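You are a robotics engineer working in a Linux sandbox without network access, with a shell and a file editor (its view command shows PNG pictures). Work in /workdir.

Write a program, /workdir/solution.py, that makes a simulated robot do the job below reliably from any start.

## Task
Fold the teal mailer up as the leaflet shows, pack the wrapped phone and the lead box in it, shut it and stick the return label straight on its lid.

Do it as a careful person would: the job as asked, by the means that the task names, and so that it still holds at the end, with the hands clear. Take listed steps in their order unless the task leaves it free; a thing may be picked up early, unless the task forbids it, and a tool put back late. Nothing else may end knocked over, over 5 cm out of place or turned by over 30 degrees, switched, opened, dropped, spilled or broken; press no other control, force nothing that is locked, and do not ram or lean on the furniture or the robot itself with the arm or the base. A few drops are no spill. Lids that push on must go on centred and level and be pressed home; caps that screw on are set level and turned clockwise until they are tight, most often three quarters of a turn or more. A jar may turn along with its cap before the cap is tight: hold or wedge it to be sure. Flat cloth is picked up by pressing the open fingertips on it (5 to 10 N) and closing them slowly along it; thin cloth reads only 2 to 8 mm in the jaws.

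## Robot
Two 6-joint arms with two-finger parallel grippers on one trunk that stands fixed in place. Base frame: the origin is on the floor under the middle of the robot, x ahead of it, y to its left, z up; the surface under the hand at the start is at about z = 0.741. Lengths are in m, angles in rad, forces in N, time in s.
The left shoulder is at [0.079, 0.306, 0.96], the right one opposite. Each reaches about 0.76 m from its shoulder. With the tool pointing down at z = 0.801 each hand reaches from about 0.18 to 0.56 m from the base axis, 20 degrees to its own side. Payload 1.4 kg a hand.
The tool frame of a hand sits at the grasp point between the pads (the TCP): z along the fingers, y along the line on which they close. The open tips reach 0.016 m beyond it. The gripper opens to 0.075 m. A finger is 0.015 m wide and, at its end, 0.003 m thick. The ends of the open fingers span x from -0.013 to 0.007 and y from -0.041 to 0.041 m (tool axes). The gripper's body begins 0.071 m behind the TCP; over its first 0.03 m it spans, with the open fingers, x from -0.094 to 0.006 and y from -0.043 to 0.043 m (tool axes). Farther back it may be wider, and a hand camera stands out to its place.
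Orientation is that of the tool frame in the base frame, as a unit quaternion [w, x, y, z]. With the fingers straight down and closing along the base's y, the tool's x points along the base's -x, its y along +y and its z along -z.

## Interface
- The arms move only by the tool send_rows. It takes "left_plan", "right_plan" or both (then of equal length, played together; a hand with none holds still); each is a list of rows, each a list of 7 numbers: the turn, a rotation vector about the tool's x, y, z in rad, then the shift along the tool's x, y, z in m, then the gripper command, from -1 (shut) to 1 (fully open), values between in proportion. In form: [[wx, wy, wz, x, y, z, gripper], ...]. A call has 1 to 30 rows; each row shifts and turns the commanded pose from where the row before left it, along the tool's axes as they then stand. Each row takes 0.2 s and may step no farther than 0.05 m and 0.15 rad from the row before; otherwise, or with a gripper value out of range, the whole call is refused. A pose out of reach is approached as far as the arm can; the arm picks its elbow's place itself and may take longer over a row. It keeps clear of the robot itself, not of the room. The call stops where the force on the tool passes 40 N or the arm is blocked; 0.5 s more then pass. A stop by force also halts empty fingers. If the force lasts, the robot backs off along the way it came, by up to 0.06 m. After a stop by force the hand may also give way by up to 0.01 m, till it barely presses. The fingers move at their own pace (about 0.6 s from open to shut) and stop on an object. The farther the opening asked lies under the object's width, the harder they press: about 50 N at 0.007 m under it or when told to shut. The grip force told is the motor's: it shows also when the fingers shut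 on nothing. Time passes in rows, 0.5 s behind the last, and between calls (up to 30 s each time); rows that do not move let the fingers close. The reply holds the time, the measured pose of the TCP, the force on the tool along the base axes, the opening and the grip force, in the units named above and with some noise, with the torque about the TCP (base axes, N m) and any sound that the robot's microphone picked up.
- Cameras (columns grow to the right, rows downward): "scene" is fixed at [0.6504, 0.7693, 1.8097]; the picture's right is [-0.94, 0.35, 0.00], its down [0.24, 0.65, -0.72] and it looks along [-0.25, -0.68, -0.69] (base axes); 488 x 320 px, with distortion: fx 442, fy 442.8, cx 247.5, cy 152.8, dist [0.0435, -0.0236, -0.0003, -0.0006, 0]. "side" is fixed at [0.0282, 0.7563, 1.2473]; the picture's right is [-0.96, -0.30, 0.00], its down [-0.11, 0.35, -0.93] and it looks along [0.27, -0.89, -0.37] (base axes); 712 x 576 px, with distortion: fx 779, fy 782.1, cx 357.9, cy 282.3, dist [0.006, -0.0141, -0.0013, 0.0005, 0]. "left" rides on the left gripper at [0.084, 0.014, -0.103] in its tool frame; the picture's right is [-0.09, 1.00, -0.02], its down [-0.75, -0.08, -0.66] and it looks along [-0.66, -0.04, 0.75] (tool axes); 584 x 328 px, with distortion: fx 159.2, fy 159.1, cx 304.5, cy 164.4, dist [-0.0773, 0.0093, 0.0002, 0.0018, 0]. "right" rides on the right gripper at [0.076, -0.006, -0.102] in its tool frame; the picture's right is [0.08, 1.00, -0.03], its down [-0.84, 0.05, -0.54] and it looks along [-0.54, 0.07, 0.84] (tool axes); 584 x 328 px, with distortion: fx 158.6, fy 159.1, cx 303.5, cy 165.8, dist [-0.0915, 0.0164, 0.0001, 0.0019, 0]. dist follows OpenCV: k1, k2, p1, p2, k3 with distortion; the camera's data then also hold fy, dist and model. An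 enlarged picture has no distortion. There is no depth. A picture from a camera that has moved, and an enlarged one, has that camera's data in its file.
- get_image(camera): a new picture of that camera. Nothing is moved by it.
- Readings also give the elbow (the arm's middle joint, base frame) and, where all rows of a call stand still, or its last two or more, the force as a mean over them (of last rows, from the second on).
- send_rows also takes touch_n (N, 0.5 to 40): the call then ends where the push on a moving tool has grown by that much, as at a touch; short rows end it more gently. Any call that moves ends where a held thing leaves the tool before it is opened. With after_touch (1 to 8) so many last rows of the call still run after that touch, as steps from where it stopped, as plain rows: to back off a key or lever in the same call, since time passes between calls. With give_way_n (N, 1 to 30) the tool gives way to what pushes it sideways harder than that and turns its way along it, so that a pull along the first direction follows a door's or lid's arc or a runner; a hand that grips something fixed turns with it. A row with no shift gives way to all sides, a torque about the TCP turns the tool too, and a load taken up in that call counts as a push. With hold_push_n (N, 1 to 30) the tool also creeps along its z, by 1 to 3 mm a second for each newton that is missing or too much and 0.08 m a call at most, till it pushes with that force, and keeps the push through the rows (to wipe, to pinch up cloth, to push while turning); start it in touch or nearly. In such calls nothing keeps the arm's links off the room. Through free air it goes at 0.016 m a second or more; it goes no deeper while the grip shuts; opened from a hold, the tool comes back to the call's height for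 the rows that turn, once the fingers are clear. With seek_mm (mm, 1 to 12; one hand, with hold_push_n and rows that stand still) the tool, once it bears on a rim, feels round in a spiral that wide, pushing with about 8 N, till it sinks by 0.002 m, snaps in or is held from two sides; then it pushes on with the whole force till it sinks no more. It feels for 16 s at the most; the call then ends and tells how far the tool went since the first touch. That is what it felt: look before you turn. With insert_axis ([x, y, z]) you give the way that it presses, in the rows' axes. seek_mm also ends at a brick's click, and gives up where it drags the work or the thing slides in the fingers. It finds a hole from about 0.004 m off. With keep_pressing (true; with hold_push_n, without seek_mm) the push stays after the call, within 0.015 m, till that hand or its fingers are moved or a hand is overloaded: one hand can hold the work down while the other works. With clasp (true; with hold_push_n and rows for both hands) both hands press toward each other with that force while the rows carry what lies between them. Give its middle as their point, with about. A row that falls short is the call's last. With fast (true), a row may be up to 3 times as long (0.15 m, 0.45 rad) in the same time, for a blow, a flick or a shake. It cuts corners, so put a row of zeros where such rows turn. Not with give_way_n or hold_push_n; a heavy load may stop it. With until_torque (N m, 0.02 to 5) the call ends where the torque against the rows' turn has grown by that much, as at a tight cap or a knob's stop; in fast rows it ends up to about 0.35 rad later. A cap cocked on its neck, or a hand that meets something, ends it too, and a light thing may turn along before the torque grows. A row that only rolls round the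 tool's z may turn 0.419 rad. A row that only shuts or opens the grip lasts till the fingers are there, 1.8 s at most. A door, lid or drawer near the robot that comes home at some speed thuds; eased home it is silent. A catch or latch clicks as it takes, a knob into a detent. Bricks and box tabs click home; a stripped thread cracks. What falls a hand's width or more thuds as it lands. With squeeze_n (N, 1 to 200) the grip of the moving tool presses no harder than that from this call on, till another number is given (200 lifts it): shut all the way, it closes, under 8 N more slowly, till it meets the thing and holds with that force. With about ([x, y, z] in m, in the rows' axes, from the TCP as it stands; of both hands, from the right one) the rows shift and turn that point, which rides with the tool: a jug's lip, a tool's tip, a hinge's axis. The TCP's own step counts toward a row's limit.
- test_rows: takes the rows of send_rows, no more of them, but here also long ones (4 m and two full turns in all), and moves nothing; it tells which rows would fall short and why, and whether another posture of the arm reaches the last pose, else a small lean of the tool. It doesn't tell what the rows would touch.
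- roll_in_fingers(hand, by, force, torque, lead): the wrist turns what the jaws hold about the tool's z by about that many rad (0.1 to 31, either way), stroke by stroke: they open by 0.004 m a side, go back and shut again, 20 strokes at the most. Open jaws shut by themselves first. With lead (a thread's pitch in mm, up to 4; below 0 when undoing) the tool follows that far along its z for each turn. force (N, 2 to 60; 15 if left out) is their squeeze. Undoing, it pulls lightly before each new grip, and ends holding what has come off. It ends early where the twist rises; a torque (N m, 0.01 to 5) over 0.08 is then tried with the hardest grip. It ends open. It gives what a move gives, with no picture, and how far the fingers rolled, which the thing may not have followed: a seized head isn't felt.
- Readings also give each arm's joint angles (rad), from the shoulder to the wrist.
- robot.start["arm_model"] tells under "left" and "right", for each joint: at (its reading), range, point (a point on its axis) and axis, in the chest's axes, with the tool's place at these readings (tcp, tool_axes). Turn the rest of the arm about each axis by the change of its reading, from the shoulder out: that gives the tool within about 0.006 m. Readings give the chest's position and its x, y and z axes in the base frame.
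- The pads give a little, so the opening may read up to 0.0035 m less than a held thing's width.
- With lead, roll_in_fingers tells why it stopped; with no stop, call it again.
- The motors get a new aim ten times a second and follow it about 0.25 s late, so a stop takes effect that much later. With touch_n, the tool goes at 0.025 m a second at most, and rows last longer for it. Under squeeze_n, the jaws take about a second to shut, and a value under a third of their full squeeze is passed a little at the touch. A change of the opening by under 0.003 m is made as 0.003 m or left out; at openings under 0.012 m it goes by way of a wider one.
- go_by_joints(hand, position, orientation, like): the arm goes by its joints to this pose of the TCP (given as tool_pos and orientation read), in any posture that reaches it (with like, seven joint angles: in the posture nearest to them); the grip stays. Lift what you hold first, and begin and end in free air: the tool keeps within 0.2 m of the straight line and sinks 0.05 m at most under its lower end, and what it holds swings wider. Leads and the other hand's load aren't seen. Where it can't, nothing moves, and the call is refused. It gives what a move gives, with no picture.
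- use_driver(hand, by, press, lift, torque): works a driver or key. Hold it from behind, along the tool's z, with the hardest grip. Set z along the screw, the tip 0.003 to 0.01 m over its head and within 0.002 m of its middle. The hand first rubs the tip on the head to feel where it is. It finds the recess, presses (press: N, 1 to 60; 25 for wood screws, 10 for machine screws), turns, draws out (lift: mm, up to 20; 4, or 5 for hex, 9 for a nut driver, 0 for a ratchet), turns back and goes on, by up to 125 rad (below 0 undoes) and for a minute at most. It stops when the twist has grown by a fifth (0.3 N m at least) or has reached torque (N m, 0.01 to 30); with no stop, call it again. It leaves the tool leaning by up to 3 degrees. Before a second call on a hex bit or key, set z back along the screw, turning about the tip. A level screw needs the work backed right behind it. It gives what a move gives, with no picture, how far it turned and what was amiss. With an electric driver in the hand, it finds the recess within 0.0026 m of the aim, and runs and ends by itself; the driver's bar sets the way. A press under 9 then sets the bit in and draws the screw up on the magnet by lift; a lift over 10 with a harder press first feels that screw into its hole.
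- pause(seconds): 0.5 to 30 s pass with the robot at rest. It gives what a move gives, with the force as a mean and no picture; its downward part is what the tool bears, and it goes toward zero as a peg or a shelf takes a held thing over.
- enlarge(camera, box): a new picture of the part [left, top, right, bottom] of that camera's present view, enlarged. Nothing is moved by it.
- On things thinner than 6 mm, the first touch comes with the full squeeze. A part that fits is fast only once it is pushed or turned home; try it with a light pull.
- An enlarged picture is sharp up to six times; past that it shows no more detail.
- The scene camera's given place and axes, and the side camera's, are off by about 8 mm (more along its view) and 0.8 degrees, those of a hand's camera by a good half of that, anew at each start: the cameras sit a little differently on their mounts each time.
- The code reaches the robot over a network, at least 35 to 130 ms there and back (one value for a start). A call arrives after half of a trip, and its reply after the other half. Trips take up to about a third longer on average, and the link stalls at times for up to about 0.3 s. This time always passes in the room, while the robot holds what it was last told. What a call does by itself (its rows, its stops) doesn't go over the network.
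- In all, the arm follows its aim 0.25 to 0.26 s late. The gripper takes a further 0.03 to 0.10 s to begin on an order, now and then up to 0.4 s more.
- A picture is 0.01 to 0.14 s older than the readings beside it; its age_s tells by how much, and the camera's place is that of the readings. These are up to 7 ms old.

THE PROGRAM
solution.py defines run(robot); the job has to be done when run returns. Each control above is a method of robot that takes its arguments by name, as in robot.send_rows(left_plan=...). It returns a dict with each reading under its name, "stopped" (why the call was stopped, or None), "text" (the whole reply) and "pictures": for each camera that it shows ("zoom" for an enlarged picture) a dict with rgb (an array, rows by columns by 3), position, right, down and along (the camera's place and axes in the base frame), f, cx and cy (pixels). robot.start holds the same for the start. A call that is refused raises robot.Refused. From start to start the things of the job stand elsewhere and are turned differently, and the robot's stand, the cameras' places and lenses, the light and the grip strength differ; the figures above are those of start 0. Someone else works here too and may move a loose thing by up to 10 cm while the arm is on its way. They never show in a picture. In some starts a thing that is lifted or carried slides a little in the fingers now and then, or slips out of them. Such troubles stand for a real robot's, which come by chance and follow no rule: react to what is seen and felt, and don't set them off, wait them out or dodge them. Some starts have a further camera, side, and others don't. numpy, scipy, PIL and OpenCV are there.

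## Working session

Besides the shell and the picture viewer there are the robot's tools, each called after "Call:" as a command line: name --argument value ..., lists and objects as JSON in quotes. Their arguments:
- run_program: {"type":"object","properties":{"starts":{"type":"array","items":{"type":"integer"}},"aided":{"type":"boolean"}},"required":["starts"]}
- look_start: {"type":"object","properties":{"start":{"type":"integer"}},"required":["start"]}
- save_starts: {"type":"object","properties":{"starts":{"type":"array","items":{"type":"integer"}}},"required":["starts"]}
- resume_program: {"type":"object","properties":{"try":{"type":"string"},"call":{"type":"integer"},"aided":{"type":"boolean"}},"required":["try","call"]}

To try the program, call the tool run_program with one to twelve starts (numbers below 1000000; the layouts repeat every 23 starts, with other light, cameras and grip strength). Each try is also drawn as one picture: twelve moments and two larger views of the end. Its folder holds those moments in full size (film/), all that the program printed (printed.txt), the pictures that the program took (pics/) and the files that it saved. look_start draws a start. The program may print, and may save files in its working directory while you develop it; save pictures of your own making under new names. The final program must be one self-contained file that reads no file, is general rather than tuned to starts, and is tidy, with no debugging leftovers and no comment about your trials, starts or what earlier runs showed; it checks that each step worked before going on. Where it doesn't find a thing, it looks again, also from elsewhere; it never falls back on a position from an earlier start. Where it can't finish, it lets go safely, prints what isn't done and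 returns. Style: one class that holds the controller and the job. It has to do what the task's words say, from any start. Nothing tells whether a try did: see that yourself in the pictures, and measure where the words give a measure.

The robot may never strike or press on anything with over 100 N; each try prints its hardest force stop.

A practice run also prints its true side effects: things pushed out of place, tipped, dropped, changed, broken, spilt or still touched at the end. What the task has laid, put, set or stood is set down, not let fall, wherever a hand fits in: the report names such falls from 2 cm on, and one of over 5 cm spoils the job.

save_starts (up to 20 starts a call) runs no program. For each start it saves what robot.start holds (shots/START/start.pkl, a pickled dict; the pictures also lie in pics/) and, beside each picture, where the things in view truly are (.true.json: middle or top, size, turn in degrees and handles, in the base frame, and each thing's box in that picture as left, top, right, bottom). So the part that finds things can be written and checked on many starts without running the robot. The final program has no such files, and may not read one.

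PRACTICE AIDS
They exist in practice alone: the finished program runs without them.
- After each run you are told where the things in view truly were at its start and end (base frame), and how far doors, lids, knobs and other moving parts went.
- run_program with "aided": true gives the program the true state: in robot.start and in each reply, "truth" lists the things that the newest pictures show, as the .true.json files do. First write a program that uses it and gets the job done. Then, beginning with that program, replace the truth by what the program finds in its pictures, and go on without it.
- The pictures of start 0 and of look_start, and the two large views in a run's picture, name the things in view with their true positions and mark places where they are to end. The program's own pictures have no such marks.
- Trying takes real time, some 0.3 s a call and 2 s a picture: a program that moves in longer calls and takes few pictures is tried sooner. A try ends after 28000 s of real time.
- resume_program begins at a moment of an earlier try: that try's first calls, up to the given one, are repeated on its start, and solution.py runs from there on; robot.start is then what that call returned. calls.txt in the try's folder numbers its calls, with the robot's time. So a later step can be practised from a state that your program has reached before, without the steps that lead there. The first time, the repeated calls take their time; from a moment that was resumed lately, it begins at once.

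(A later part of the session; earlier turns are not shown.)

```bash
cd /workdir/src; cat d_things.py f_label.py g_job.py
```

```text
    # ------------------------------------------------------------ loose things

    def spot(self, views, thing, around, half):
        """Poses of whatever looks like a thing's top, in a square around a point at that height."""
        steps = np.arange(-half, half + 1.0)
        grid = np.dstack([*np.meshgrid(steps, steps), np.zeros((len(steps),) * 2)]) + around
        rgb = np.max([self.sample(view.rgb, self.project(view, grid), 0) for view in views], axis=0)
        rgb = cv2.GaussianBlur(rgb, (0, 0), 0.7)
        mask = cv2.morphologyEx(thing.mark(rgb), cv2.MORPH_OPEN, np.ones((3, 3), np.uint8))
        found = []
        for contour in cv2.findContours(mask, cv2.RETR_LIST, cv2.CHAIN_APPROX_SIMPLE)[0]:
            middle, size, angle = cv2.minAreaRect(contour)
            misfit = (abs(np.sort(size)[::-1] - thing.mark_size) / np.sqrt(thing.mark_size)).max()
            if misfit < 1.7 and -cv2.contourArea(contour, True) > 0.55 * np.prod(size):
                place = around + np.r_[np.subtract(middle, half), 0]
                found.append((misfit, pose(place, rz(angle + 90 * (size[1] > size[0])))))
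        return [top for _, top in sorted(found, key=lambda pair: pair[0])]

    def survey(self, hand, things, rejected=()):
        """Look from one place after another till each thing has shown twice at a spot that is not a rejected one."""
        sightings = {thing: [] for thing in things}
        for looker, (x, y, height, out, back, roll) in product((hand, OTHER[hand]), LOOKOUTS):
            sign, table, height = SIDE[looker], self.box[2, 3] - CARD, height + things[0].size[2]
            axes = rz(-90) @ ry(sign * out) @ rx(back) @ rz(sign * roll) @ DOWN
            self.fly(looker, Aim(pose((x, -sign * y, table + height), axes), 0), height)
            views = [self.view(looker, corner=corner) for corner in product((-1, 1), repeat=2)]
            for thing, before in list(sightings.items()):
                found = self.spot(views, thing, np.array([500, -sign * 230, table + thing.size[2]]), 340)
                found = [top for top in found if all(norm((top - old)[:2, 3]) > 25 for old in rejected)]
                again = [top for top in found if any(norm((top - old)[:2, 3]) < 14 for old in before)]
                before += found
                if again:
                    self.places[thing] = again[0]
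                    del sightings[thing]
            if not sightings:
                return
        raise Unfinished("the " + " and the ".join(thing.name for thing in sightings) + " could not be found")

    def check_place(self, hand, thing):
        """Look closely at where a thing was; its shift since then, or None if it is gone."""
        old = self.places[thing]
        view = self.view(hand, apply(old, lattice((-100, -80, 0), (100, 80, 0), 100)))
        found = self.spot([view], thing, old[:3, 3], 150)
        if not found:
            return None
        turn = wrap(heading(found[0]) - heading(old), 180)
        self.places[thing] = pose(found[0][:3, 3], rz(heading(old) + turn))
        return norm((found[0] - old)[:2, 3]) + abs(turn)

    def plan_grasp(self, thing, goal):
        """The best way to carry a thing: its cost, the hand's pose against the thing, and the thing's last pose."""
        top, options = self.places[thing], []
        other = LEAD_BOX if thing is PHONE else PHONE
        for flip, pitch, tilt in product((0, 180), (0, -15, 15, -30, 30), (0, -10, 10)):
            grasp = pose((0, 0, 5 + abs(tilt) / 3 - thing.size[2]), rz(flip) @ rx(180 + tilt) @ ry(pitch))
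            cost = self.shortfall("left", top @ grasp) + abs(pitch) / 30 + abs(tilt) / 5
            if cost < 12:
                for end in (goal, goal @ pose(axes=rz(180))):
                    options.append((cost + self.shortfall("left", end @ grasp), grasp, end))
        shifted = [(cost + abs(shift) / 20, pose((shift, 0, 0)) @ grasp, end)
                   for cost, grasp, end in options for shift in (0, -15, 15, -28, 28)]
        cramped = [max(0, 8 - clearance(self.bulk(Aim(top @ grasp, thing.size[1] + 17)), self.places[other], other.size))
                   for _, grasp, _ in shifted]
        return min([(cost + tight / 2, *rest) for (cost, *rest), tight in zip(shifted, cramped)],
                   key=lambda option: option[0], default=(np.inf, None, None))

    def pull_nearer(self, thing):
        """Draw a thing that lies too far away toward the shoulder, with the fingertips on its top."""
        top = self.places[thing]
        away = (top[:3, 3] - self.arms["left"].points[0]) * (1, 1, 0)
        bearing = np.degrees(np.arctan2(away[1], away[0]))
        spots = [pose(top[:3, 3], rz(bearing - 90) @ rx(lean) @ rz(-90) @ DOWN) for lean in range(20, 60, 5)]
        spot = min(spots, key=lambda frame: round(self.shortfall("left", raised(frame, 30))))
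        shift = pose(-away / norm(away) * np.clip(norm(away) - 470, 50, 130))
        self.fly("left", Aim(raised(spot, 25), 0), 70)
        self.move("left", spot, Aim(spot, 0, (0, 0, -7)), Aim(shift @ spot, 0, (0, 0, -7)), shift @ spot,
                  raised(shift @ spot, 60), speed=50)
        self.survey("left", [thing])

    def holds(self, thing):
        return abs(self.opening("left") - thing.size[1]) < 11

    def pick_up(self, thing, goal, height):
        """Lift a thing till its underside is at a height; the hand's pose against the thing at its goal, or None."""
        hand = "left"
        for _ in range(4):
            _, grasp, end = self.plan_grasp(thing, goal)
            if grasp is None:
                self.pull_nearer(thing)
                continue
            self.fly(hand, Aim(self.places[thing] @ grasp @ pose((0, 0, -70)), OPEN), height + 50)
            shift = self.check_place(hand, thing)
            if shift is None:
                self.survey(hand, [thing])
            elif shift < 20:
                break
        else:
            return None
        spot = self.places[thing] @ grasp
        self.move(hand, Aim(raised(spot, 30), thing.size[1] + 17))
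        self.settle(hand, 2)
        self.move(hand, spot, speed=50)
        self.squeeze(hand, thing.squeeze, thing.size[1] - 18)
        self.wait(0.5)
        self.note('grasp', thing.name, untwist(grasp), self.opening(hand))
        if self.holds(thing) and self.move(hand, raised(spot, height), speed=120) and self.holds(thing):
            return inv(goal) @ end @ grasp
        self.open_and_find(thing)
        return None

    def open_and_find(self, thing):
        """Open and lift the left hand, and see where a thing lies now."""
        self.release("left", OPEN)
        self.move("left", raised(self.arms["left"].goal, max(0, self.box[2, 3] + 90 - self.arms["left"].goal[2, 3])))
        if self.check_place("left", thing) is None:
            self.survey("left", [thing])

    def bring(self, thing, spot, height):
        """Take the held thing over a place of the hand; False if it has slipped out."""
        self.move("left", raised(spot, self.box[2, 3] + height + 5 - spot[2, 3]), speed=120)
        self.settle("left", 2)
        return self.holds(thing)

    def set_down(self, thing, goal, hold, slant=np.eye(4)):
        """Lower the held thing to its goal, let it go, and see where it lies."""
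        hand = "left"
        self.move(hand, goal @ hold, speed=60)
        self.release(hand, min(OPEN, max(self.opening(hand), thing.size[1]) + 8))
        self.move(hand, raised(slant @ self.arms[hand].goal, 80))
        self.places[thing] = pose(goal[:3, 3], rz(heading(goal)))
        self.open_and_find(thing)

    def carry(self, thing, goal):
        """Move a thing to another place on the table."""
        hold = self.pick_up(thing, goal, 35)
        if hold is not None:
            self.set_down(thing, goal, hold) if self.bring(thing, goal @ hold, 35) else self.open_and_find(thing)

    def put_in(self, thing, level):
        """Lay a thing in the mailer with its top at a level, coming in on a slant that stays clear of the lid."""
        goal = self.box @ pose((0, 7, level + thing.size[1] / 2 * sin(6)), rx(6))
        slant = self.box @ pose((0, -28, 0), rx(6)) @ inv(self.box)
        hold = self.pick_up(thing, goal, 80)
        if hold is None:
            return
        source = raised(self.arms["left"].goal, -80) @ inv(hold)
        held = self.bring(thing, slant @ goal @ hold, 80)
        if held and self.has_moved("right"):
            goal, slant = source, np.eye(4)
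            held = self.bring(thing, goal @ hold, 80)
        self.set_down(thing, goal, hold, slant) if held else self.open_and_find(thing)

    def clear_away(self, left):
        """Set the phone and the lead box down beyond a line on the left."""
        self.survey("left", [PHONE, LEAD_BOX])
        front = np.clip(self.box[0, 3] - 70, 310, 420)
        spots = lattice((front, left + 75, self.box[2, 3] - CARD), (front + 100, left + 175, self.box[2, 3] - CARD), 20)
        for _ in range(7):
            plans = []
            for thing, other in ((PHONE, LEAD_BOX), (LEAD_BOX, PHONE)):
                top = self.places[thing]
                if footprint(top, thing.size)[:, 1].min() < left - 10 or top[0, 3] > 560:
                    goals = [pose(spot + (0, 0, thing.size[2]), rz(90)) for spot in spots]
                    taken = np.vstack([footprint(self.places[other], other.size), self.outline()])
                    goal = min(goals, key=lambda goal: 20 * max(0, 35 - clearance(taken, goal, thing.size))
                               + goal[1, 3] + abs(goal[0, 3] - front - 100 * (thing is PHONE)) / 2)
                    plans.append((self.plan_grasp(thing, goal)[0] + top[0, 3] / 200, thing, goal))
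            if not plans:
                return
            self.carry(*min(plans, key=lambda plan: plan[0])[1:])
            self.things()
        raise Unfinished("the phone and the lead box could not be moved off the blank")

    # ------------------------------------------------------------ the label

    def fit_label(self, views, top, reach=12):
        """The pose near a guess at which the label's outline is palest inside, and the share of it that is."""
        rim = lattice((-30, -45, 0), (30, 45, 0), 3)
        outward = np.trunc(rim / (30, 45, 1))
        rim, outward = (part[abs(outward).sum(1) == 1] for part in (rim, outward))
        for reach in (reach, reach / 4, reach / 16):
            steps = np.linspace(-reach, reach, 11)
            tops = np.array([top @ pose((u, v, 0), rz(turn)) for u, v, turn in product(steps, repeat=3)])
            lines = np.array([rim + side * max(0.8, reach / 5) * outward for side in (-1, 1)])
            points = np.einsum("tij,snj->stni", tops[:, :3, :3], lines) + tops[:, None, :3, 3]
            shades = [self.sample(view.rgb[..., 0], self.project(view, points)) for view in views]
            contrast = np.nan_to_num([(inside - outside) / (inside + 10) for inside, outside in shades])
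            best = contrast.clip(-0.1, 0.5).mean((0, 2)).argmax()
            top = tops[best]
        return top, (contrast[:, best].max(0) > 0.15).mean()

    def find_label(self):
        """The label's pose on its feeder, with v running from the free end into the feeder."""
        doubted = []
        for _ in range(4):
            self.survey("right", [LABEL], doubted[1:])
            top = pose(self.places[LABEL][:3, 3], rz(wrap(heading(self.places[LABEL]), 180) - 90))
            above = [pose(top[:3, 3] + (-40, 0, 90), rz(-90) @ rx(back) @ DOWN) for back in (10, 0, 20, 30)]
            self.fly("right", Aim(min(above, key=lambda spot: round(self.shortfall("right", spot))), OPEN), 160)
            top, share = self.fit_label([self.view("right", footprint(top, (100, 130, 0)))], top)
            self.lerr(top, 'found %.2f' % share)
            if share > 0.6:
                return top
            doubted.append(self.places[LABEL])
        raise Unfinished("the return label's outline could not be made out")

    @staticmethod
    def on_label(top, grip, pitch, v=-33, w=0, gap=0):
        """An aim with the fingers above and below a label's near end; the grip is the hand's swing and roll."""
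        return Aim(top @ pose((0, v, w), rx(90 - pitch) @ ry(grip[0]) @ rz(grip[1]) @ DOWN), gap)

    def pitches(self, top, grip, least):
        """The pitches, from the least up, at which the right hand reaches a label's near end."""
        return (pitch for pitch in range(least, 50, 5) if all(
            self.shortfall("right", self.on_label(top, grip, pitch, v, w).pose) < 1 for v, w in ((-58, 0), (-33, 50))))

    def laying(self, top, grip, pitch, slope, lift=0):
        """An aim at which the pinched label slopes down to where its far end is to lie, or to a lift over that."""
        return self.on_label(top, grip, pitch, 45 - 78 * cos(slope), 78 * sin(slope) + lift)

    def plan_pinch(self, top):
        """The flattest grip and pitch with which the right hand gets to the label, and on to the lid."""
        goal, options = self.box @ LABEL_SEAT, []
        for grip in product((0, -15, 15, -30, 30, 45), (90, -90)):
            last = next(self.pitches(goal, grip, 20), None)
            options += [(max(15, first) + last / 2 + abs(grip[0]) / 8 - grip[1] / 30, grip, first, last)
                        for first in self.pitches(top, grip, 10) if last]
        for _, grip, first, last in sorted(options):
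            way = self.flight(self.arms["right"].goal, self.on_label(top, grip, first, -60), 150)
            way += self.flight(self.on_label(top, grip, first).pose, self.on_label(goal, grip, last, -60), 155)
            if self.passable("right", way):
                return grip, first
        raise Unfinished("the return label is out of reach")

    def take_label(self):
        """Pinch the label's free end and lift it off its feeder; the grip that holds it."""
        hand, top = "right", self.find_label()
        grip, pitch = self.plan_pinch(top)
        self.note('grip', grip, pitch)
        self.fly(hand, self.on_label(top, grip, pitch, -60, 0, 26), 150)
        self.settle(hand)
        self.move(hand, self.on_label(top, grip, pitch, gap=26), speed=30)
        self.settle(hand)
        self.grip(hand, 13)
        self.squeeze(hand, LABEL.squeeze)
        self.move(hand, self.on_label(top, grip, pitch, w=10), self.on_label(top, grip, pitch, -35, 60), speed=25)
        return grip

    def aim_label(self, grip):
        """Hang the label over the lid and see how it sits in the fingers; the pitch and the seat to aim for, or None."""
        source = self.arms["right"].goal
        for _ in range(3):
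            goal = self.box @ LABEL_SEAT
            pitch = next(self.pitches(goal, grip, 20), 50)
            self.fly("right", self.laying(goal, grip, pitch, pitch + 8, 14), 155)
            self.settle("right")
            self.fly("left", self.at("left", -60, 40, 150, 15, 0, 90, OPEN), 150)
            if not self.has_moved("left"):
                break
            self.ready("left")
            self.fly("right", Aim(source), 155)
            self.look(hands=["left"])
            self.put_in_place()
        hanging = goal @ pose((0, 45, 14), rx(-pitch - 8)) @ pose((0, -45, 1))
        seen, share = self.fit_label([self.view("left", footprint(hanging, (100, 130, 0)))], hanging)
        self.lab('hanging %d %.2f %s %.1f gap %.1f' % (pitch, share, (inv(hanging) @ seen)[:2, 3], heading(inv(hanging) @ seen), self.opening("right")));self.snap('left', footprint(hanging, (100, 130, 0)))
        return (pitch, goal @ inv(seen) @ hanging) if share > 0.45 else None

    def lay_label(self, grip, pitch, seat):
        """Lay the label on the lid from its far end, hold it while the fingers slide off, and press it all over."""
        def pad(v, w, force=0, gap=0, lean=(25, 0, 90)):
            return self.at("left", -LABEL_SEAT[0, 3], v, w, *lean, gap, push=(0, 0, -force))

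        self.move("right", self.laying(seat, grip, pitch, pitch + 8, 14),
                  *[self.laying(seat, grip, pitch, slope) for slope in (pitch + 8, 18, 10, 3)], speed=15)
        self.move("left", pad(35, 75))
        self.move("left", pad(35, 57), pad(35, 57, 3), pad(35, 66), pad(9, 66), pad(9, 57), pad(9, 57, 4), speed=30)
        self.lab('pressed')
        self.move("right", self.on_label(seat, grip, pitch, w=8))
        self.release("right", 13)
        self.move("right", self.on_label(seat, grip, pitch, -70, 11, 13), speed=15)
        self.ready("right")
        self.let_go("left")
        for gap, way in ((14, -1), (44, 1)):
            self.move("left", *[pad(v, w, force, gap, (0, 20, 0)) for v in way * np.arange(-40, 41, 10)
                                for w, force in ((68, 0), (57, 0), (57, 4), (57, 4), (68, 0))], speed=40)

    def stick_label(self):
        for _ in range(3):
            self.ready("left")
            grip = self.take_label()
            aim = self.aim_label(grip)
            if aim:
                return self.lay_label(grip, *aim)
        raise Unfinished("the return label could not be taken from its feeder")

    def inspect(self):
        """See that the lid is still shut and the label straight on it, and take the hands away."""
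        self.fly("left", self.at("left", -20, 10, 130, 5, 22, 0, OPEN), 110)
        self.look(hands=["left"])
        goal = self.box @ LABEL_SEAT
        seen, share = self.fit_label([self.view("left", footprint(goal, (100, 130, 0)))], goal)
        self.snap('left', footprint(goal, (200, 130, 0)))
        self.ready(*HANDS)
        self.look("lid")
        self.lab('end %.2f %s %.1f' % (share, (inv(goal) @ seen)[:2, 3], heading(inv(goal) @ seen)))
        if self.folds["lid"] < 85:
            raise Unfinished("the lid has sprung open")
        if share < 0.5 or distance(seen, goal) > 12:
            raise Unfinished("the return label does not lie straight on the lid")

    # ------------------------------------------------------------ the job

    def insist(self, fold, least, *arguments):
        """Make a fold, and make it again till the look that ends it shows its hinges at their least angles."""
        for _ in range(4):
            try:
                self.put_in_place()
                fold(*arguments)
            except Disturbed:
                self.note('DISTURBED')
                self.let_loose()
                self.ready(*HANDS)
                self.look()
            if all(self.folds[name] >= angle for name, angle in least.items()):
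                return
        raise Unfinished(f"the {' and the '.join(least)} would not stay folded")

    def let_loose(self):
        for hand, arm in self.arms.items():
            self.move(hand, arm.goal)
            self.release(hand, max(arm.gap, 30))

    def make_room(self):
        """Choose where to fold, clear of the feeder, and free that place."""
        self.report()
        feeder = footprint(self.find_label() @ pose((0, 37, 0)), (120, 118, 0))
        self.park("right")
        x, _, z = self.box[:3, 3]
        near = np.clip(350, x - 55, max(x + 10, 285))
        self.bench = pose((near, np.clip(feeder[:, 1].max() + 290, 15, 53), z), rz(-90))
        self.clear_away(self.bench[1, 3] + 295)
        self.ready(*HANDS)
        self.look()
        self.put_in_place(10)

    def fold_back(self):
        self.insist(self.raise_back_wall, {"back wall": 30})
        self.bench = pose((max(0, 428 - self.bench[0, 3]), 55, 0)) @ self.bench
        self.put_in_place(10)
        self.insist(self.crease_back_wall, {"back wall": 78})

    def fold_front(self):
        self.insist(self.raise_front_wall, {"front wall": 30})
        self.insist(self.crease_front_wall, {"front wall": 68})

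    def ears(self):
        for hand in HANDS:
            self.insist(self.fold_ears, {hand + " back ear": 62, hand + " front ear": 62}, hand)

    def sl(self):
        self.insist(self.fold_side, {"left outer wall": 85}, "left")

    def sr(self):
        self.insist(self.fold_side, {"right outer wall": 85}, "right")
        self.folds.update({"front wall": 89, "back wall": 90})

    def pack(self):
        """Lay the phone on the mailer's floor and the lead box on the phone."""
        level = CARD
        for thing in (PHONE, LEAD_BOX):
            level += thing.size[2]
            for _ in range(5):
                self.put_in_place()
                self.put_in(thing, level)
                self.things()
                self.ready(*HANDS)
                self.look()
                if (abs((inv(self.box) @ self.places[thing])[:2, 3]) < (70, 50)).all():
                    break
            else:
                raise Unfinished(f"the {thing.name} could not be laid in the mailer")

    def wings(self):
        for hand in HANDS:
            self.insist(self.fold_wing, {hand + " lid wing": 85}, hand)

    def lid(self):
        self.insist(self.crease_tuck, {"tuck flap": 35})
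        self.insist(self.shut_lid, {"lid": 85})
```

```bash
cd /workdir/src; cat dev.py build.py off.py rep.py x_exp.py; cat ../dev/S ../dev/L ../dev/M ../dev/T; nproc; free -g; df -h /workdir
```

```text
# ================================================================ development harness
import pickle, base64, zlib, time, sys, traceback
np.set_printoptions(suppress=True, linewidth=220, precision=1)
OUT = open('out.txt', 'w')
def vec(a, d=0): return '(' + ','.join('%.*f' % (d, x) for x in a) + ')'
def short(n): return ''.join(w[0] for w in n.split()) if 'wing' not in n else n[0]+'W'
STRICT = True
class Spy:
    def __init__(s, robot): s.r = robot; s.n = 0; s.truth = {}; s.fresh = set(); s.take(robot.start); s.t = robot.start['time_s']
    def take(s, r, moved=True):
        if moved: s.fresh = set()
        for t in r.get('truth', []):
            n = t['name'].replace('teal mailer ', ''); s.truth[n] = t; s.fresh.add(n)
    def __getattr__(s, k):
        f = getattr(s.r, k)
        if k in ('start', 'Refused'): return f
        def g(**kw):
            r = f(**kw); s.n += 1; s.take(r, k not in ('enlarge', 'get_image', 'test_rows')); s.t = r.get('time_s', s.t)
            if k in ('send_rows', 'go_by_joints', 'pause'):
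                extra = [l for l in r['text'].split('\n') if not l.startswith(('left_', 'right_', 'chest', 'time_s')) and ('joints allow' not in l or 'reach' in l or 'lean' in l) and not l.startswith('stops so far')]
                extra += [l[-90:] for l in r['text'].split('\n') if l not in extra and re.search('click|thud|sound|heard|crack', l)]
                if extra: print('  !! call', s.n, 't%.0f' % s.t, [a for a in kw if 'plan' in a], 'STOP' if r['stopped'] else '', ' '.join(extra).replace('out of reach, approached as far as the arm can','short').replace('; the commanded pose is now the measured one','')[:330], file=OUT, flush=True)
                if r['stopped'] and STRICT and 'left the tool' not in r['text']: raise RuntimeError('force stop')
            return r
        return g
class Dev(Packer):
    saved = []
    def note(s, *a): print('[%d t%.0f c%.0f]' % (s.robot.n, s.robot.t, time.process_time()), *a, file=OUT, flush=True)
    def true_box(s):
        m = s.robot.truth['teal mailer']; return pose(1e3*np.array(m['centre']), rz(m['yaw']))
    def report(s, tag='', names=()):
        R = s.robot
        f = ' '.join('%s=%.0f%s' % (short(n), s.folds[n], '(%.0f)' % R.truth[n]['now'] if n in R.fresh else '') for n in NAMES[1:] if n in names or n in ('front wall','back wall') and s.folds[n] or abs(s.ang(n)-s.folds[n]) > 7)
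        e = ''
        if 'teal mailer' in R.fresh:
            if not hasattr(s, 'G'): s.G = s.box[:3, 3] - s.true_box()[:3, 3]; s.note('gauge', s.G)
            e = 'err %s %.1f tilt %s' % ((s.box[:2, 3] - s.G[:2] - s.true_box()[:2, 3]).round(), heading(s.box) - heading(s.true_box()), R.truth['teal mailer']['tilt'])
        s.note(tag, s.box[:2, 3].round(), '%.1f' % heading(s.box), e, f)
    def interpret(s, views, ranges, or_else=()):
        before = dict(G=getattr(s,'G',None), box=s.box, folds=dict(s.folds), ranges=ranges, or_else=or_else, n=s.robot.n, views=[(v.pose, v.f, v.centre, cv2.imencode('.png', v.rgb.round().astype(np.uint8))[1]) for v in views], truth={n: s.robot.truth[n] for n in s.robot.fresh})
        r = Packer.interpret(s, views, ranges, or_else)
        pickle.dump(dict(before, after=(s.box, s.folds)), open('look%04d.pkl' % s.robot.n, 'wb'))
        s.report('look %d %.2f' % (r.count, r.share), ranges)
        if r.share < .3 or any(abs(s.folds[n] - s.ang(n)) > 30 for n in NAMES[1:]): s.note('?? MISREAD')
        return r
    def view(s, hand, points=None, corner=None):
        v = Packer.view(s, hand, points, corner)
        if KEEP: pickle.dump(dict(view=(v.pose, v.f, v.centre, cv2.imencode('.png', v.rgb.round().astype(np.uint8))[1]), box=s.box, folds=s.folds, truth=s.robot.truth), open('view%04d.pkl' % s.robot.n, 'wb'))
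        return v
    def move_both(s, paths, speed=100):
        r = Packer.move_both(s, paths, speed)
        for h in paths:
            a = s.arms[h]
            print(SIDE[h], norm(a.push), *a.joints.round(4), *s.read_joints(h), *a.sense.round(2), *s.error_terms(h, a.joints, a.sense)[1].round(2), file=open('lag.txt', 'a'))
        return r
    def where(s, hand, tag='', finger=0):
        m = [SIDE[hand], 1, 1]; B = inv(s.box)
        s.note(tag, hand[0], vec(apply(B @ s.tip(hand), (0, -SIDE[hand]*finger*500*s.reply[hand+'_finger_gap'], 0))*m, 1), 'miss', vec(B[:3, :3] @ (s.tip(hand) - s.arms[hand].goal)[:3, 3]*m), 'rot %.0f' % np.degrees(norm(untwist(inv(s.tip(hand)) @ s.arms[hand].goal)[3:])), 'F', vec(B[:3, :3] @ s.reply[hand+'_ft_force']*m), 'gap %.1f' % (1e3*s.reply[hand+'_finger_gap']),
               ' '.join('%s=%.0f' % (short(n), s.robot.truth[n]['now']) for n in NAMES[1:] if n in s.robot.fresh and abs(s.robot.truth[n]['now']) > 2))
    def pad(s, hand, finger=1): return apply(inv(s.box) @ s.tip(hand), (0, -SIDE[hand]*finger*500*s.reply[hand+'_finger_gap'], 0))*[SIDE[hand], 1, 1]
    def ang(s, n): return s.robot.truth[n]['now'] if n in s.robot.fresh else np.nan
    def things(s):
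        s.note('things', *['%s %s %.0f err %s %.0f%s' % (t.name[:4], vec(p[:2, 3]), heading(p), vec(p[:2, 3] - s.G[:2] - 1e3*np.array(s.robot.truth[t.name]['centre'][:2])), wrap(heading(p) - s.robot.truth[t.name]['yaw'], 90), '' if t.name in s.robot.fresh else '?') for t, p in s.places.items() if t.name in s.robot.truth])
    def shot(s, cam='side', half=170, p=None, save=True):
        S = s.cams.get(cam)
        if S is None: return
        q = apply(inv(s.camera_pose(S)), apply(s.box, (0, 20, 60)) if p is None else p); u = S['f']*q[:2]/q[2] + (S['cx'], S['cy']); k = half*S['f']/q[2]; H, W = S['shape']
        r = s.robot.enlarge(camera=cam, box=[int(max(0, u[0]-k*W/H)), int(max(0, u[1]-k)), int(min(W, u[0]+k*W/H)), int(min(H, u[1]+k))])
        if save: cv2.imwrite('s%04d.png' % s.robot.n, r['pictures']['zoom']['rgb'][..., ::-1])
    def peek(s, tag='', *names):
        s.shot(); s.shot('scene', save=False); R = s.robot
        for h in HANDS:
            if not {'front wall','back wall'} <= R.fresh: R.get_image(camera=h)
        B = inv(s.box); m = R.truth['teal mailer']
        loc = lambda n: vec(apply(B, 1e3*np.array(R.truth[n]['centre']) + s.G)) if n in R.fresh else '?'
        s.note(tag, loc('teal mailer'), 'yaw %.0f tilt %s' % (m['yaw'] - heading(s.box), m['tilt']), *[short(n) + loc(n) for n in names], *['%s=%.0f' % (short(n), R.truth[n]['now']) for n in NAMES[1:] if n in R.fresh and abs(R.truth[n]['now']) > 2 and (abs(R.truth[n]['now'] - s.folds[n]) > 6 or n in NAMES[1:3])])
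    def snap(s, hand, points=None):
        v = s.view(hand, points); cv2.imwrite('s%04d.png' % s.robot.n, np.uint8(v.rgb[::-1, ::-1, ::-1]))
    def see(s, hand, tag='', finger=0):
        s.peek(); s.robot.fresh = set(); s.where(hand, tag, finger)
    def ok(s, x): assert x
    def adopt(s):
        s.peek('adopt'); m = s.true_box(); s.box = pose(np.r_[m[:2, 3] + s.G[:2], s.box[2, 3]], m[:3, :3])
        for n in NAMES[1:]: s.folds[n] = s.robot.truth[n]['now'] if n in s.robot.fresh else s.folds[n]
    def checkpoint(s, name):
        d = {k: v for k, v in s.__dict__.items() if k not in ('robot', 'reply')}; d['places'] = {t.name: p for t, p in s.places.items()}
        pickle.dump(dict(d=d, n=s.robot.n, key=s.reply['left_joint angles']+s.reply['right_joint angles']), open('ck_%s.pkl' % name, 'wb')); s.note('== checkpoint', name, 'call', s.robot.n)
def run(robot):
    spy = Spy(robot); stages = STAGES
    if RESUME:
        key = np.array(robot.start['left_joint angles']+robot.start['right_joint angles'])
        ck = min(pickle.loads(zlib.decompress(base64.b64decode(RESUME))), key=lambda c: abs(key-c['key']).max())
        job = Dev.__new__(Dev); job.__dict__.update(ck['d']); job.robot = spy; job.reply = robot.start; spy.n = ck['n']; job.clicks = 0
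        for a in job.arms.values(): a.sent = getattr(a, 'sent', a.joints + a.sense*DEAD_BAND)
        job.places = {t: ck['d']['places'][t.name] for t in (PHONE, LEAD_BOX, LABEL) if t.name in ck['d'].get('places', {})}
    else:
        job = Dev(spy); job.cams = {k: dict({a: b for a, b in v.items() if a != 'rgb'}, shape=v['rgb'].shape[:2]) for k, v in robot.start['pictures'].items()}
    try:
        for name in stages:
            getattr(job, name)(); job.wait(0.5); job.checkpoint(name)
    except Exception:
        job.note('FAILED', repr(sys.exc_info()[1]), [(f.name, f.lineno) for f in traceback.extract_tb(sys.exc_info()[2])][1:])

        job.wait(0.5)
        for n in NAMES[1:]: job.folds[n] = spy.truth[n]['now'] if n in spy.truth else job.folds[n]
        job.checkpoint('fail')
#!/usr/bin/env python3
# build.py stage1,stage2 [resume: runprefix(es) checkpointname] ; env KEEP=1 saves all views
import sys,glob,os,pickle,zlib,base64
os.chdir('/workdir/src')
src=''.join(open(f).read() for f in sorted(glob.glob('[a-z]_*.py')))
res=''
ALL='calibrate,make_room,fold_back,fold_front,ears,sl,sr,pack,wings,lid,stick_label,inspect'.split(',')
if ':' in sys.argv[1]:
    a,b=sys.argv[1].split(':');sys.argv[1]=','.join(ALL[ALL.index(a) if a else 0:ALL.index(b)+1 if b else None])
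if len(sys.argv)>2:
    cks=[]
    for p in sys.argv[2].split(','):
        for f in sorted(glob.glob(f'/workdir/runs/{p}*/ck_{sys.argv[3]}.pkl')):
            cks.append(pickle.load(open(f,'rb')));print(f.split('/')[3],'call',cks[-1]['n'])
    res=base64.b64encode(zlib.compress(pickle.dumps(cks))).decode()
open('/workdir/solution.py','w').write(src+open('dev.py').read()+f"STAGES={sys.argv[1].split(',')!r}\nKEEP={os.environ.get('KEEP','')!r}\nRESUME={res!r}\n")
open('/workdir/src/lib.py','w').write(src)
compile(open('/workdir/solution.py').read(),'solution.py','exec')
import pickle,glob,sys,numpy as np,cv2
sys.path.insert(0,'/workdir/src')
from lib import *
from rep import *
np.set_printoptions(suppress=True, linewidth=220, precision=1)
def job(run,name):
    f=sorted(glob.glob(f'/workdir/runs/{run}*/ck_{name}.pkl'))[0]
    j=Packer.__new__(Packer);j.__dict__.update(pickle.load(open(f,'rb'))['d']);j.note=print;return j
def mkview(t):
    rgb=cv2.imdecode(t[3],1).astype(np.float32);return View(t[0],t[1],t[2],rgb,*Packer.find_teal(rgb))
G=np.array(list(product(np.arange(-208,210,6.),np.arange(-112,280,6.),[0])));G=np.vstack([G[panel_at(G)<255],EDGES.place-0.6*EDGES.outward]);GP=panel_at(G);G,GP=G[GP<255],GP[GP<255]
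def skin(j,folds=None):
    f=(j.box@panel_frames(folds or j.folds))[GP];return np.einsum('nij,nj->ni',f[:,:3,:3],G)+f[:,:3,3]
def sbox(p,lo,hi):
    b=abs(p-np.add(lo,hi)/2)-np.subtract(hi,lo)/2;return norm(np.maximum(b,0),axis=1)+np.minimum(b.max(1),0)
def sdf(T,gap,pts):
    p=apply(inv(T),pts);d=-p[:,2];Z=[0,14,28,47,61,70,86]
    e=np.interp(d,Z,[-6,-18,-30,-47,-70,-98,-98]);t=np.minimum(np.interp(d,Z,[2.3,4.5,6.7,14,20,24,24]),max(43-gap/2,12));y=abs(p[:,1])-gap/2
    b=np.c_[np.maximum(p[:,0]-6,(e-p[:,0])*.72),np.maximum(-y if gap>1 else -9,(y-t)*.97),np.maximum(-d,d-86)]
    cyl=np.c_[norm(p[:,:2]-(-44,0),axis=1)-32,abs(d-160)-55]
    S=lambda b:norm(np.maximum(b,0),axis=1)+np.minimum(b.max(1),0)
    return dict(fin=S(b),body=np.minimum(sbox(p,(-98,-43,-108),(6,43,-86)),S(cyl)),cam=np.minimum(sbox(p,(70,-25,-150),(103,25,-112)),sbox(p,(-20,-6,-140),(75,6,-125))))
def short(n): return ''.join(w[0] for w in n.split()) if 'wing' not in n else n[0]+'W'
def cmd(j,h,a,s=1):
    q=j.solve(h,a.pose);return j.chain(h,q+s*np.array(a.push)@j.jacobian(h,q)[:3]/STIFFNESS)
def apart(j,h,a,b,modes=((0,0),(1,1))):
    R=[]
    for s,t in modes:
        A,B=cmd(j,h,a,s),cmd(j,OTHER[h],b,t)
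        seg=lambda P:np.vstack([np.linspace(a,b,12) for a,b in zip(P[2:],P[3:])])
        R.append((min(d.min() for d in sdf(B[0],b.gap,j.bulk(Aim(A[0],a.gap))).values()),norm(seg(A[1])[:,None]-seg(B[1]),axis=2).min()))
    return np.min(R,axis=0)
def rate(j,hand,aim,folds=None,lim=8):
    """short text of what is tight at an aim"""
    out=[];gap=aim.gap or 0
    s=j.shortfall(hand,aim.pose,aim.push)
    if s>.6: out.append('REACH%.0f'%s)
    B=j.bulk(Aim(aim.pose,gap));h=B[2*len(FINGER):,2].min()-j.box[2,3]
    if h<32: out.append('table%.0f'%h)
    for k,d in sdf(aim.pose,gap,skin(j,folds)).items():
        for i,n in enumerate(NAMES):
            m=d[GP==i].min()
            if m<(lim if k!='fin' else lim/2): out.append('%s/%s%.0f'%(k[0],short(n),m))
    o=j.arms[OTHER[hand]];m,k=apart(j,hand,Aim(aim.pose,gap,aim.push),Aim(o.goal,o.gap,o.push))
    if m<25: out.append('OTHER%.0f'%m)
    if k<100: out.append('ARMS%.0f'%k)
    return ' '.join(out)
class Dry(Packer):
    def read_joints(s,h): return s.arms[h].joints
    def send(s,p): return True
    def wait(s,t): pass
    def squeeze(s,h,f,gap=0):
        s.arms[h].gap=gap;return 1.8
    def shot(s,*a,**k): pass
    def where(s,*a,**k): pass
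    snap=report=things=peek=see=checkpoint=where
    def ang(s,n): return 0
    def opening(s,h): return s.arms[h].gap
    def look(s,*names,**k):
        for n in names: s.folds[n]=88
    def settle(s,*a): pass
    def against(s,hand,name,angle,*a,**k):
        r=Packer.against(s,hand,name,angle,*a,**k);i0=NAMES.index(name);p=apply(inv(s.box@panel_frames({**s.folds,name:angle})[i0]),s.bulk(r)[:2*len(FINGER)]);p=p[panel_at(p)==i0];s.touch[r.pose.tobytes()]=abs(p[p[:,2].argmax(),:2]).round();s.memo[r.pose.tobytes()]={name:angle};return r
    def track(s,hand,aim,count):
        m=s.memo.get(aim.pose.tobytes(),{})
        r=rate(s,hand,Aim(aim.pose,s.arms[hand].gap if aim.gap is None else aim.gap),{**s.folds,**m},s.lim)
        if r and r!=s.last: print(' ',hand[0],(apply(inv(s.box),aim.pose[:3,3])*(SIDE[hand],1,1)).round().astype(int),*[round(x) for x in m.values()],r,s.touch.get(aim.pose.tobytes(),''))
        s.last=r
        try: return Packer.track(s,hand,aim,count)
        except Unfinished: s.arms[hand].goal=aim.pose;s.arms[hand].joints=s.solve(hand,aim.pose);print('  UNREACHABLE');return []
def dry(run,name,X=400,Y=0,yaw=-90,**folds):
    j=job(run,name);j.__class__=Dry;j.memo={};j.touch={};j.lim=8;j.note=lambda *a:0;j.last='';j.box=pose((X,Y,j.box[2,3]),rz(yaw))
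    for n in NAMES: j.folds[n]=folds.get(short(n),0)
    for h,a in j.arms.items(): a.goal=j.rest_pose(h);a.joints=j.solve(h,a.goal);a.push=np.zeros(3);a.astray=False
    return j
def overlay(j,views,w=520,crop=True):
    r=[]
    for v in views:
        im=np.clip(v.rgb*1.25,0,255).astype(np.uint8)[...,::-1].copy();im[v.vote==0]=im[v.vote==0]//2+(60,0,60);k=3;im=cv2.resize(im,None,fx=k,fy=k)
        px=j.visible_edges(v,j.box,j.folds)[1]
        for p in px: cv2.circle(im,tuple(np.int32(p*k+1).tolist()),2,(0,0,255),-1)
        if crop and len(px):
            c=(px.min(0)+px.max(0))/2*k;h=(np.ptp(px,axis=0)/(1,.7)).max()*k*.58
            im=cv2.getRectSubPix(im,(int(2*h),int(1.4*h)),tuple(c))
        r.append(cv2.resize(im[::-1,::-1],(w,int(.7*w)),interpolation=cv2.INTER_AREA))
    return np.hstack(r)
def relook(code):
    a,b,c=code.split('/');d=pickle.load(open(f'/workdir/runs/{a}_start{b}/look{int(c):04d}.pkl','rb'))
    j=Packer.__new__(Packer);j.locked=d.get('locked',set());j.box=d['box'];j.folds=dict(d['folds']);V=[mkview(v) for v in d['views']];j.found=j.interpret(V,list(d['ranges']));return j,V,d

import json
def pics(run):
    R=[]
    for f in sorted(glob.glob(f'/workdir/runs/{run}/pics/*_zoom.json'),key=lambda f:int(f.split('/')[-1].split('_')[0])):
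        c=json.load(open(f));c['n']=int(f.split('/')[-1].split('_')[0]);c['file']=f[:-4]+'png';R.append(c)
    return R
def picview(c):
    rgb=cv2.GaussianBlur(cv2.imread(c['file'])[...,::-1].astype(np.float32),(0,0),.7)
    return View(Packer.camera_pose(c),c['f'],np.array([c['cx'],c['cy']]),rgb,None,None)
def surveys(run):
    P=pics(run);R=[];k=0
    while k<len(P)-3:
        if all(P[k+i]['n']==P[k]['n']+i and norm(np.subtract(P[k+i]['position'],P[k]['position']))<.002 for i in range(4)): R.append(P[k:k+4]);k+=4
        else: k+=1
    return R
def ortho(views,around,half):
    steps=np.arange(-half,half+1.);grid=np.dstack([*np.meshgrid(steps,steps),np.zeros((len(steps),)*2)])+around
    return cv2.GaussianBlur(np.max([Packer.sample(v.rgb,Packer.project(v,grid),0) for v in views],axis=0),(0,0),.7)
def rep(f,a,b,n=1):
    f='/workdir/src/'+f;s=open(f).read();assert s.count(a)>=1,(f,a);open(f,'w').write(s.replace(a,b) if n==0 else s.replace(a,b,n))
def setdef(f,name,text):
    import re
    f='/workdir/src/'+f;s=open(f).read();m=re.search(r'^    def %s\(.*?(?=^    def |^    @|^    # ---|\Z)'%name,s,re.S|re.M)
    text=text.strip('\n')+'\n'
    open(f,'w').write(s[:m.start()]+text+('\n' if m.end()<len(s) else '')+s[m.end():] if m else s.rstrip('\n')+'\n\n'+text)

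    def lerr(self,top,tag=''):
        t=self.robot.truth['return label'];T=pose(1e3*np.array(t['centre'])+self.G,rz(t['yaw']));self.note(tag,'label err',vec((inv(T)@top)[:3,3],1),'%.1f'%wrap(heading(top)-t['yaw']),'' if 'return label' in self.robot.fresh else '?')

    def lab(self,tag,cam='side'):
        self.shot(cam,55,apply(self.box,(20,-10,65)),False);self.shot('scene',save=False);t=self.robot.truth['return label'];m=self.robot.truth['lid']
        self.note(tag,'label',vec(apply(inv(self.box),1e3*np.array(t['centre'])+self.G)),'%.0f'%(t['yaw']-heading(self.box)),'tilt',t['tilt'],t['foot_top_z'],'lid',vec(apply(inv(self.box),1e3*np.array(m['centre'])+self.G)),m['now'])

    def grips(self):
        L=[(566,-201,-99),(481,-386,-92),(534,-435,-103),(376,-322,-71),(577,-269,-122),(339,-300,-90)]
        goal=self.box@pose((20,0,57))
        for x,y,yaw in L:
            top=pose((x,y,self.box[2,3]+74),rz(yaw))
            above=[pose(top[:3,3]+(-40,0,90),rz(-90)@rx(back)@DOWN) for back in (10,0,20,30)]
            self.fly("right",Aim(min(above,key=lambda spot:round(self.shortfall("right",spot))),OPEN),160)
            for grip in product((-30,-15,0,15,30,45),(90,-90)):
                p,q=self.flattest(top,grip),max(20,self.flattest(goal,grip))
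                if max(p,q)>45: continue
                A=self.flight(self.arms['right'].goal,self.on_label(top,grip,p,-60,0,26),150)+[self.on_label(top,grip,p)]
                B=self.flight(A[-1].pose,self.on_label(goal,grip,q),155)
                r=[]
                for aims in (A,A+B):
                    self.answer='-';self.passable('right',aims);r.append(self.answer.replace('\n',' ')[:170])
                self.note(x,y,yaw,grip,p,q,r[0],'|',r[1] if r[1]!=r[0] else '')
#!/bin/bash
# S run from to [width]: compact part of a run's log
for d in /workdir/runs/$1; do echo "# ${d##*/}"; sed -n "${2:+/checkpoint $2/}${2:-1},/checkpoint $3/p" $d/out.txt 2>/dev/null >/dev/null; if [ -z "$2" ]; then A=1; else A="/checkpoint $2/"; fi; sed -n "$A,/checkpoint ${3:-zzz}/p" $d/out.txt | grep -v "checkpoint\|MISREAD\|left the tool" | sed 's/ tilt 0//; s/ t[0-9]* c[0-9]*\]/]/; s/rot [0-9] //; s/err \[[-0-3. ]*\] -\?0.[0-9] //' | grep -E "${4:-.}" | cut -c1-${5:-150}; done
#!/usr/bin/env python3
# L [nlines] [cols] [width] [run prefix]: out.txt of the last run(s) and a montage of its s*.png
import sys,glob,os,cv2,numpy as np
a=sys.argv[1:]+[None]*4;n=int(a[0] or 60);cols=int(a[1] or 4);w=int(a[2] or 330)
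pre=a[3] or os.path.basename(sorted(glob.glob('/workdir/runs/*'))[-1]).split('_')[0]+'_'
fs=[]
for d in sorted(glob.glob(f'/workdir/runs/{pre}*')):
    print('#',os.path.basename(d))
    if os.path.exists(d+'/out.txt') and n: print(''.join(l[:250].rstrip()+'\n' for l in open(d+'/out.txt').readlines()[-n:]),end='')
    fs+=sorted(glob.glob(d+'/s[0-9]*.png'))
if fs:
    h=int(w*.72);M=np.zeros(((len(fs)+cols-1)//cols*h,min(cols,len(fs))*w,3),np.uint8)
    for k,f in enumerate(fs):
        i=cv2.imread(f);s=min(w/i.shape[1],h/i.shape[0]);i=cv2.resize(i,(int(i.shape[1]*s),int(i.shape[0]*s)),interpolation=cv2.INTER_AREA)
        for c,t in (((0,0,0),3),((0,255,255),1)): cv2.putText(i,f.split('start')[1].split('/')[0]+':'+f[-8:-4].lstrip('0'),(3,14),0,.45,c,t)
        M[k//cols*h:k//cols*h+i.shape[0],k%cols*w:k%cols*w+i.shape[1]]=i
    cv2.imwrite('/workdir/view/a.png',M[:1500])
#!/usr/bin/env python3
# M run cols width n1 n2 ...: montage of the s*.png nearest before the given calls
import sys,glob,cv2,numpy as np
run,cols,w=sys.argv[1],int(sys.argv[2]),int(sys.argv[3]);fs=[]
for a in sys.argv[4:]:
    r=run
    if ':' in a: s,a=a.split(':');r=run+'_start'+s+'/'
    al=sorted(glob.glob(f'/workdir/runs/{r}*/s[0-9]*.png'.replace('/*/','/') if r.endswith('/') else f'/workdir/runs/{r}*/s[0-9]*.png'))
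    fs.append([f for f in al if int(f[-8:-4])<=int(a)][-1])
h=int(w*.75);M=np.zeros(((len(fs)+cols-1)//cols*h,min(cols,len(fs))*w,3),np.uint8)
for k,f in enumerate(fs):
    i=cv2.imread(f);s=min(w/i.shape[1],h/i.shape[0]);i=cv2.resize(i,(int(i.shape[1]*s),int(i.shape[0]*s)),interpolation=cv2.INTER_AREA)
    for c,t in (((0,0,0),3),((0,255,255),1)): cv2.putText(i,f.split('start')[1].split('/')[0]+':'+f[-8:-4].lstrip('0'),(3,14),0,.45,c,t)
    M[k//cols*h:k//cols*h+i.shape[0],k%cols*w:k%cols*w+i.shape[1]]=i
cv2.imwrite('/workdir/view/a.png',M)
#!/bin/bash
# run python from stdin with off.py loaded
rm -f /workdir/view/a.png; cd /workdir/src; (echo "from off import *"; cat) > /workdir/src/tmp0.py; python3 tmp0.py
2
               total        used        free      shared  buff/cache   available
Mem:               3           0           3           0           0           3
Swap:              0           0           0
Filesystem      Size  Used Avail Use% Mounted on
/dev/vda        252G  5.2G   76G   7% /
```

```bash
cd /workdir; for s in 6 18 2 8 11; do dev/S 096_start$s wings lid . 190 | head -24; done
```

```text
# 096_start6
[573] look 278 0.65 [447.  89.] -89.7 fw=88 bw=90(91)
[573] watch 0
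[579]  (3,9,0) yaw -0 fw=89 bw=89 l=-5 tf=94
[579] 100 l (11.9,59.7,164.3) miss (-3,2,-0) F (1,0,10) gap 1.4 
[585] look 579 0.67 [455.  88.] -90.5 fw=88 bw=90 l=4 tf=51
[591] look 299 0.70 [455.  88.] -90.3 fw=88 bw=90(91)
[591] watch 0
[596]  (-1,12,-1) yaw -1 fw=89 bw=91 l=84 tf=68
[596] l74 l (18.1,-21.6,70.0) miss (4,-13,-13) F (0,-1,2) gap 40.3 
[600]  (-1,12,-1) yaw -1 fw=91 bw=91 l=88 tf=41
[600] press l (18.1,-13.7,63.9) miss (3,1,6) F (1,-3,13) gap 69.8 
[608] free (-1,12,-1) yaw -1 tf=43
[610] look 371 0.56 [469.  89.] -90.9 fw=88 bw=90 l=56 tf=65(43)
[612] look 86 0.27 [485.  60.] -87.2 err [3. 7.] -0.2 fw=88(91) bw=90(91) tf=65(46)
[612] watch 34
[612] DISTURBED
[621] look 341 0.54 [483.  53.] -86.9 fw=88(91) bw=90 tf=65(46)
[623] look 73 0.31 [505.  26.] -77.3 err [2. 4.] -1.3 fw=88(91) bw=90(91) tf=65(47)
[623] watch 35
[623] DISTURBED
[632] look 236 0.36 [504.  22.] -75.9 fw=88(91) bw=90 tf=65(47)
[634] look 54 0.24 [523. -10.] -70.0 fw=88(91) bw=90(91) tf=65(47)
[634] watch 38
# 096_start18
[626] look 291 0.67 [435.  78.] -81.4 fw=88 bw=90(90)
[626] watch 5
[634]  (3,-7,0) yaw 0 bw=88 l=-11 tf=96
[634] 100 l (13.1,57.8,164.3) miss (-2,0,-0) F (1,0,9) gap 1.4 
[640] look 523 0.61 [433.  80.] -81.7 err [1. 3.] 1.3 fw=88 bw=90 l=-0 tf=54
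[647] look 320 0.74 [432.  79.] -81.9 err [1. 2.] 1.1 fw=88 bw=90(89)
[647] watch 1
[654]  (1,23,0) yaw -1 fw=89 l=85
[654] l74 l (20.3,-19.0,70.2) miss (6,-10,-13) F (-0,0,2) gap 39.2 
[660]  (1,23,0) yaw -1 fw=91 l=88 tf=40
[660] press l (19.2,-17.4,62.3) miss (4,-3,4) F (2,-3,16) gap 70.2 
[668] free (1,23,0) yaw -1 tf=47
[670] look 338 0.50 [459.  86.] -83.1 fw=88 bw=90 l=55 tf=65(47)
[677] look 175 0.52 [455.  84.] -82.6 fw=88(91) bw=90(91) tf=65(53)
[677] watch 3
[682]  (8,18,0) yaw 2 fw=91 bw=91 l=88 tf=50
[682] l74 l (12.4,-9.1,89.1) miss (-3,-0,4) F (3,-4,12) gap 41.0 
[686]  (8,18,0) yaw 2 fw=91 bw=91 l=88 tf=40
[686] press l (18.0,-19.3,62.3) miss (3,-4,5) F (3,-2,18) gap 69.8 
[694] free (8,18,0) yaw 2 tf=46
[696] look 313 0.47 [480.  83.] -80.8 fw=88 bw=90 l=58 tf=65(46)
[698] look 111 0.38 [504.  50.] -73.6 fw=88(91) bw=90(91) tf=65(48)
[698] watch 40
# 096_start2
[580] look 279 0.65 [443.  75.] -96.1 fw=88 bw=90(90)
[580] watch 2
[588]  (2,-3,0) yaw -1 bw=88 l=-8 tf=94
[588] 100 l (11.2,59.4,162.5) miss (-4,2,-2) F (1,-2,9) gap 1.4 
[594] look 475 0.55 [442.  76.] -97.5 fw=88 bw=90 l=3 tf=53
[599] look 259 0.60 [442.  75.] -97.1 fw=88 bw=90(90)
[599] watch 1
[604]  (2,-3,0) yaw 1 fw=89 bw=90 l=78 tf=114
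[604] l74 l (14.8,-16.4,78.3) miss (-0,-8,-6) F (1,-1,6) gap 41.3 
[608]  (1,-3,0) yaw 1 fw=89 bw=91 l=91 tf=88
[608] press l (17.0,-15.4,57.6) miss (2,-0,-0) F (0,-1,10) gap 69.8 
[616] free (1,-3,0) yaw 1
[618] look 466 0.53 [441.  77.] -97.2 fw=88 bw=90 l=92
# 096_start8
[580] look 282 0.65 [440. 114.] -100.0 fw=88 bw=90(91)
[580] watch 3
[588]  (2,2,0) yaw 0 bw=88 l=-10 tf=98
[588] 100 l (12.3,58.9,164.4) miss (-3,1,-0) F (-1,-1,9) gap 1.4 
[594] look 427 0.50 [437. 112.] -100.4 fw=88 bw=90 l=3 tf=54
[601] look 290 0.67 [438. 113.] -100.4 fw=88 bw=90(90)
[601] watch 1
[606]  (2,0,0) yaw 0 fw=89 bw=91 l=74 tf=113
[606] l74 l (12.8,-16.1,81.0) miss (-2,-8,-3) F (-1,-0,3) gap 40.5 
[610]  (1,0,0) yaw 0 fw=89 bw=91 l=92 tf=88
[610] press l (15.0,-12.7,60.1) miss (-0,2,2) F (2,-1,11) gap 70.0 
[618] free (1,0,0) yaw 0
[620] look 398 0.47 [438. 113.] -100.2 fw=88 bw=90 l=92
# 096_start11
[669] look 279 0.65 [435. 117.] -94.1 fw=88 bw=90(90)
[669] watch 2
[677]  (1,-1,-1) yaw -0 bw=88 l=-10 tf=96
[677] 100 l (14.0,59.1,164.5) miss (-1,1,-0) F (-0,-1,8) gap 1.5 
[683] look 484 0.56 [434. 118.] -95.4 fw=88 bw=90 l=2 tf=56
[690] look 288 0.67 [434. 117.] -94.8 fw=88 bw=90(90)
[690] watch 2
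[695]  (2,-1,-1) yaw 0 fw=90 bw=91 l=75 tf=114
[695] l74 l (15.6,-16.2,77.5) miss (1,-7,-7) F (1,-1,5) gap 40.0 
[699]  (1,-6,-1) yaw 2 fw=89 bw=91 l=91 tf=88
[699] press l (15.8,-15.3,58.4) miss (1,-0,0) F (1,-2,10) gap 70.1 
[707] free (1,-6,-1) yaw 2
[709] look 563 0.64 [429. 119.] -92.9 fw=88 bw=90 l=92
```

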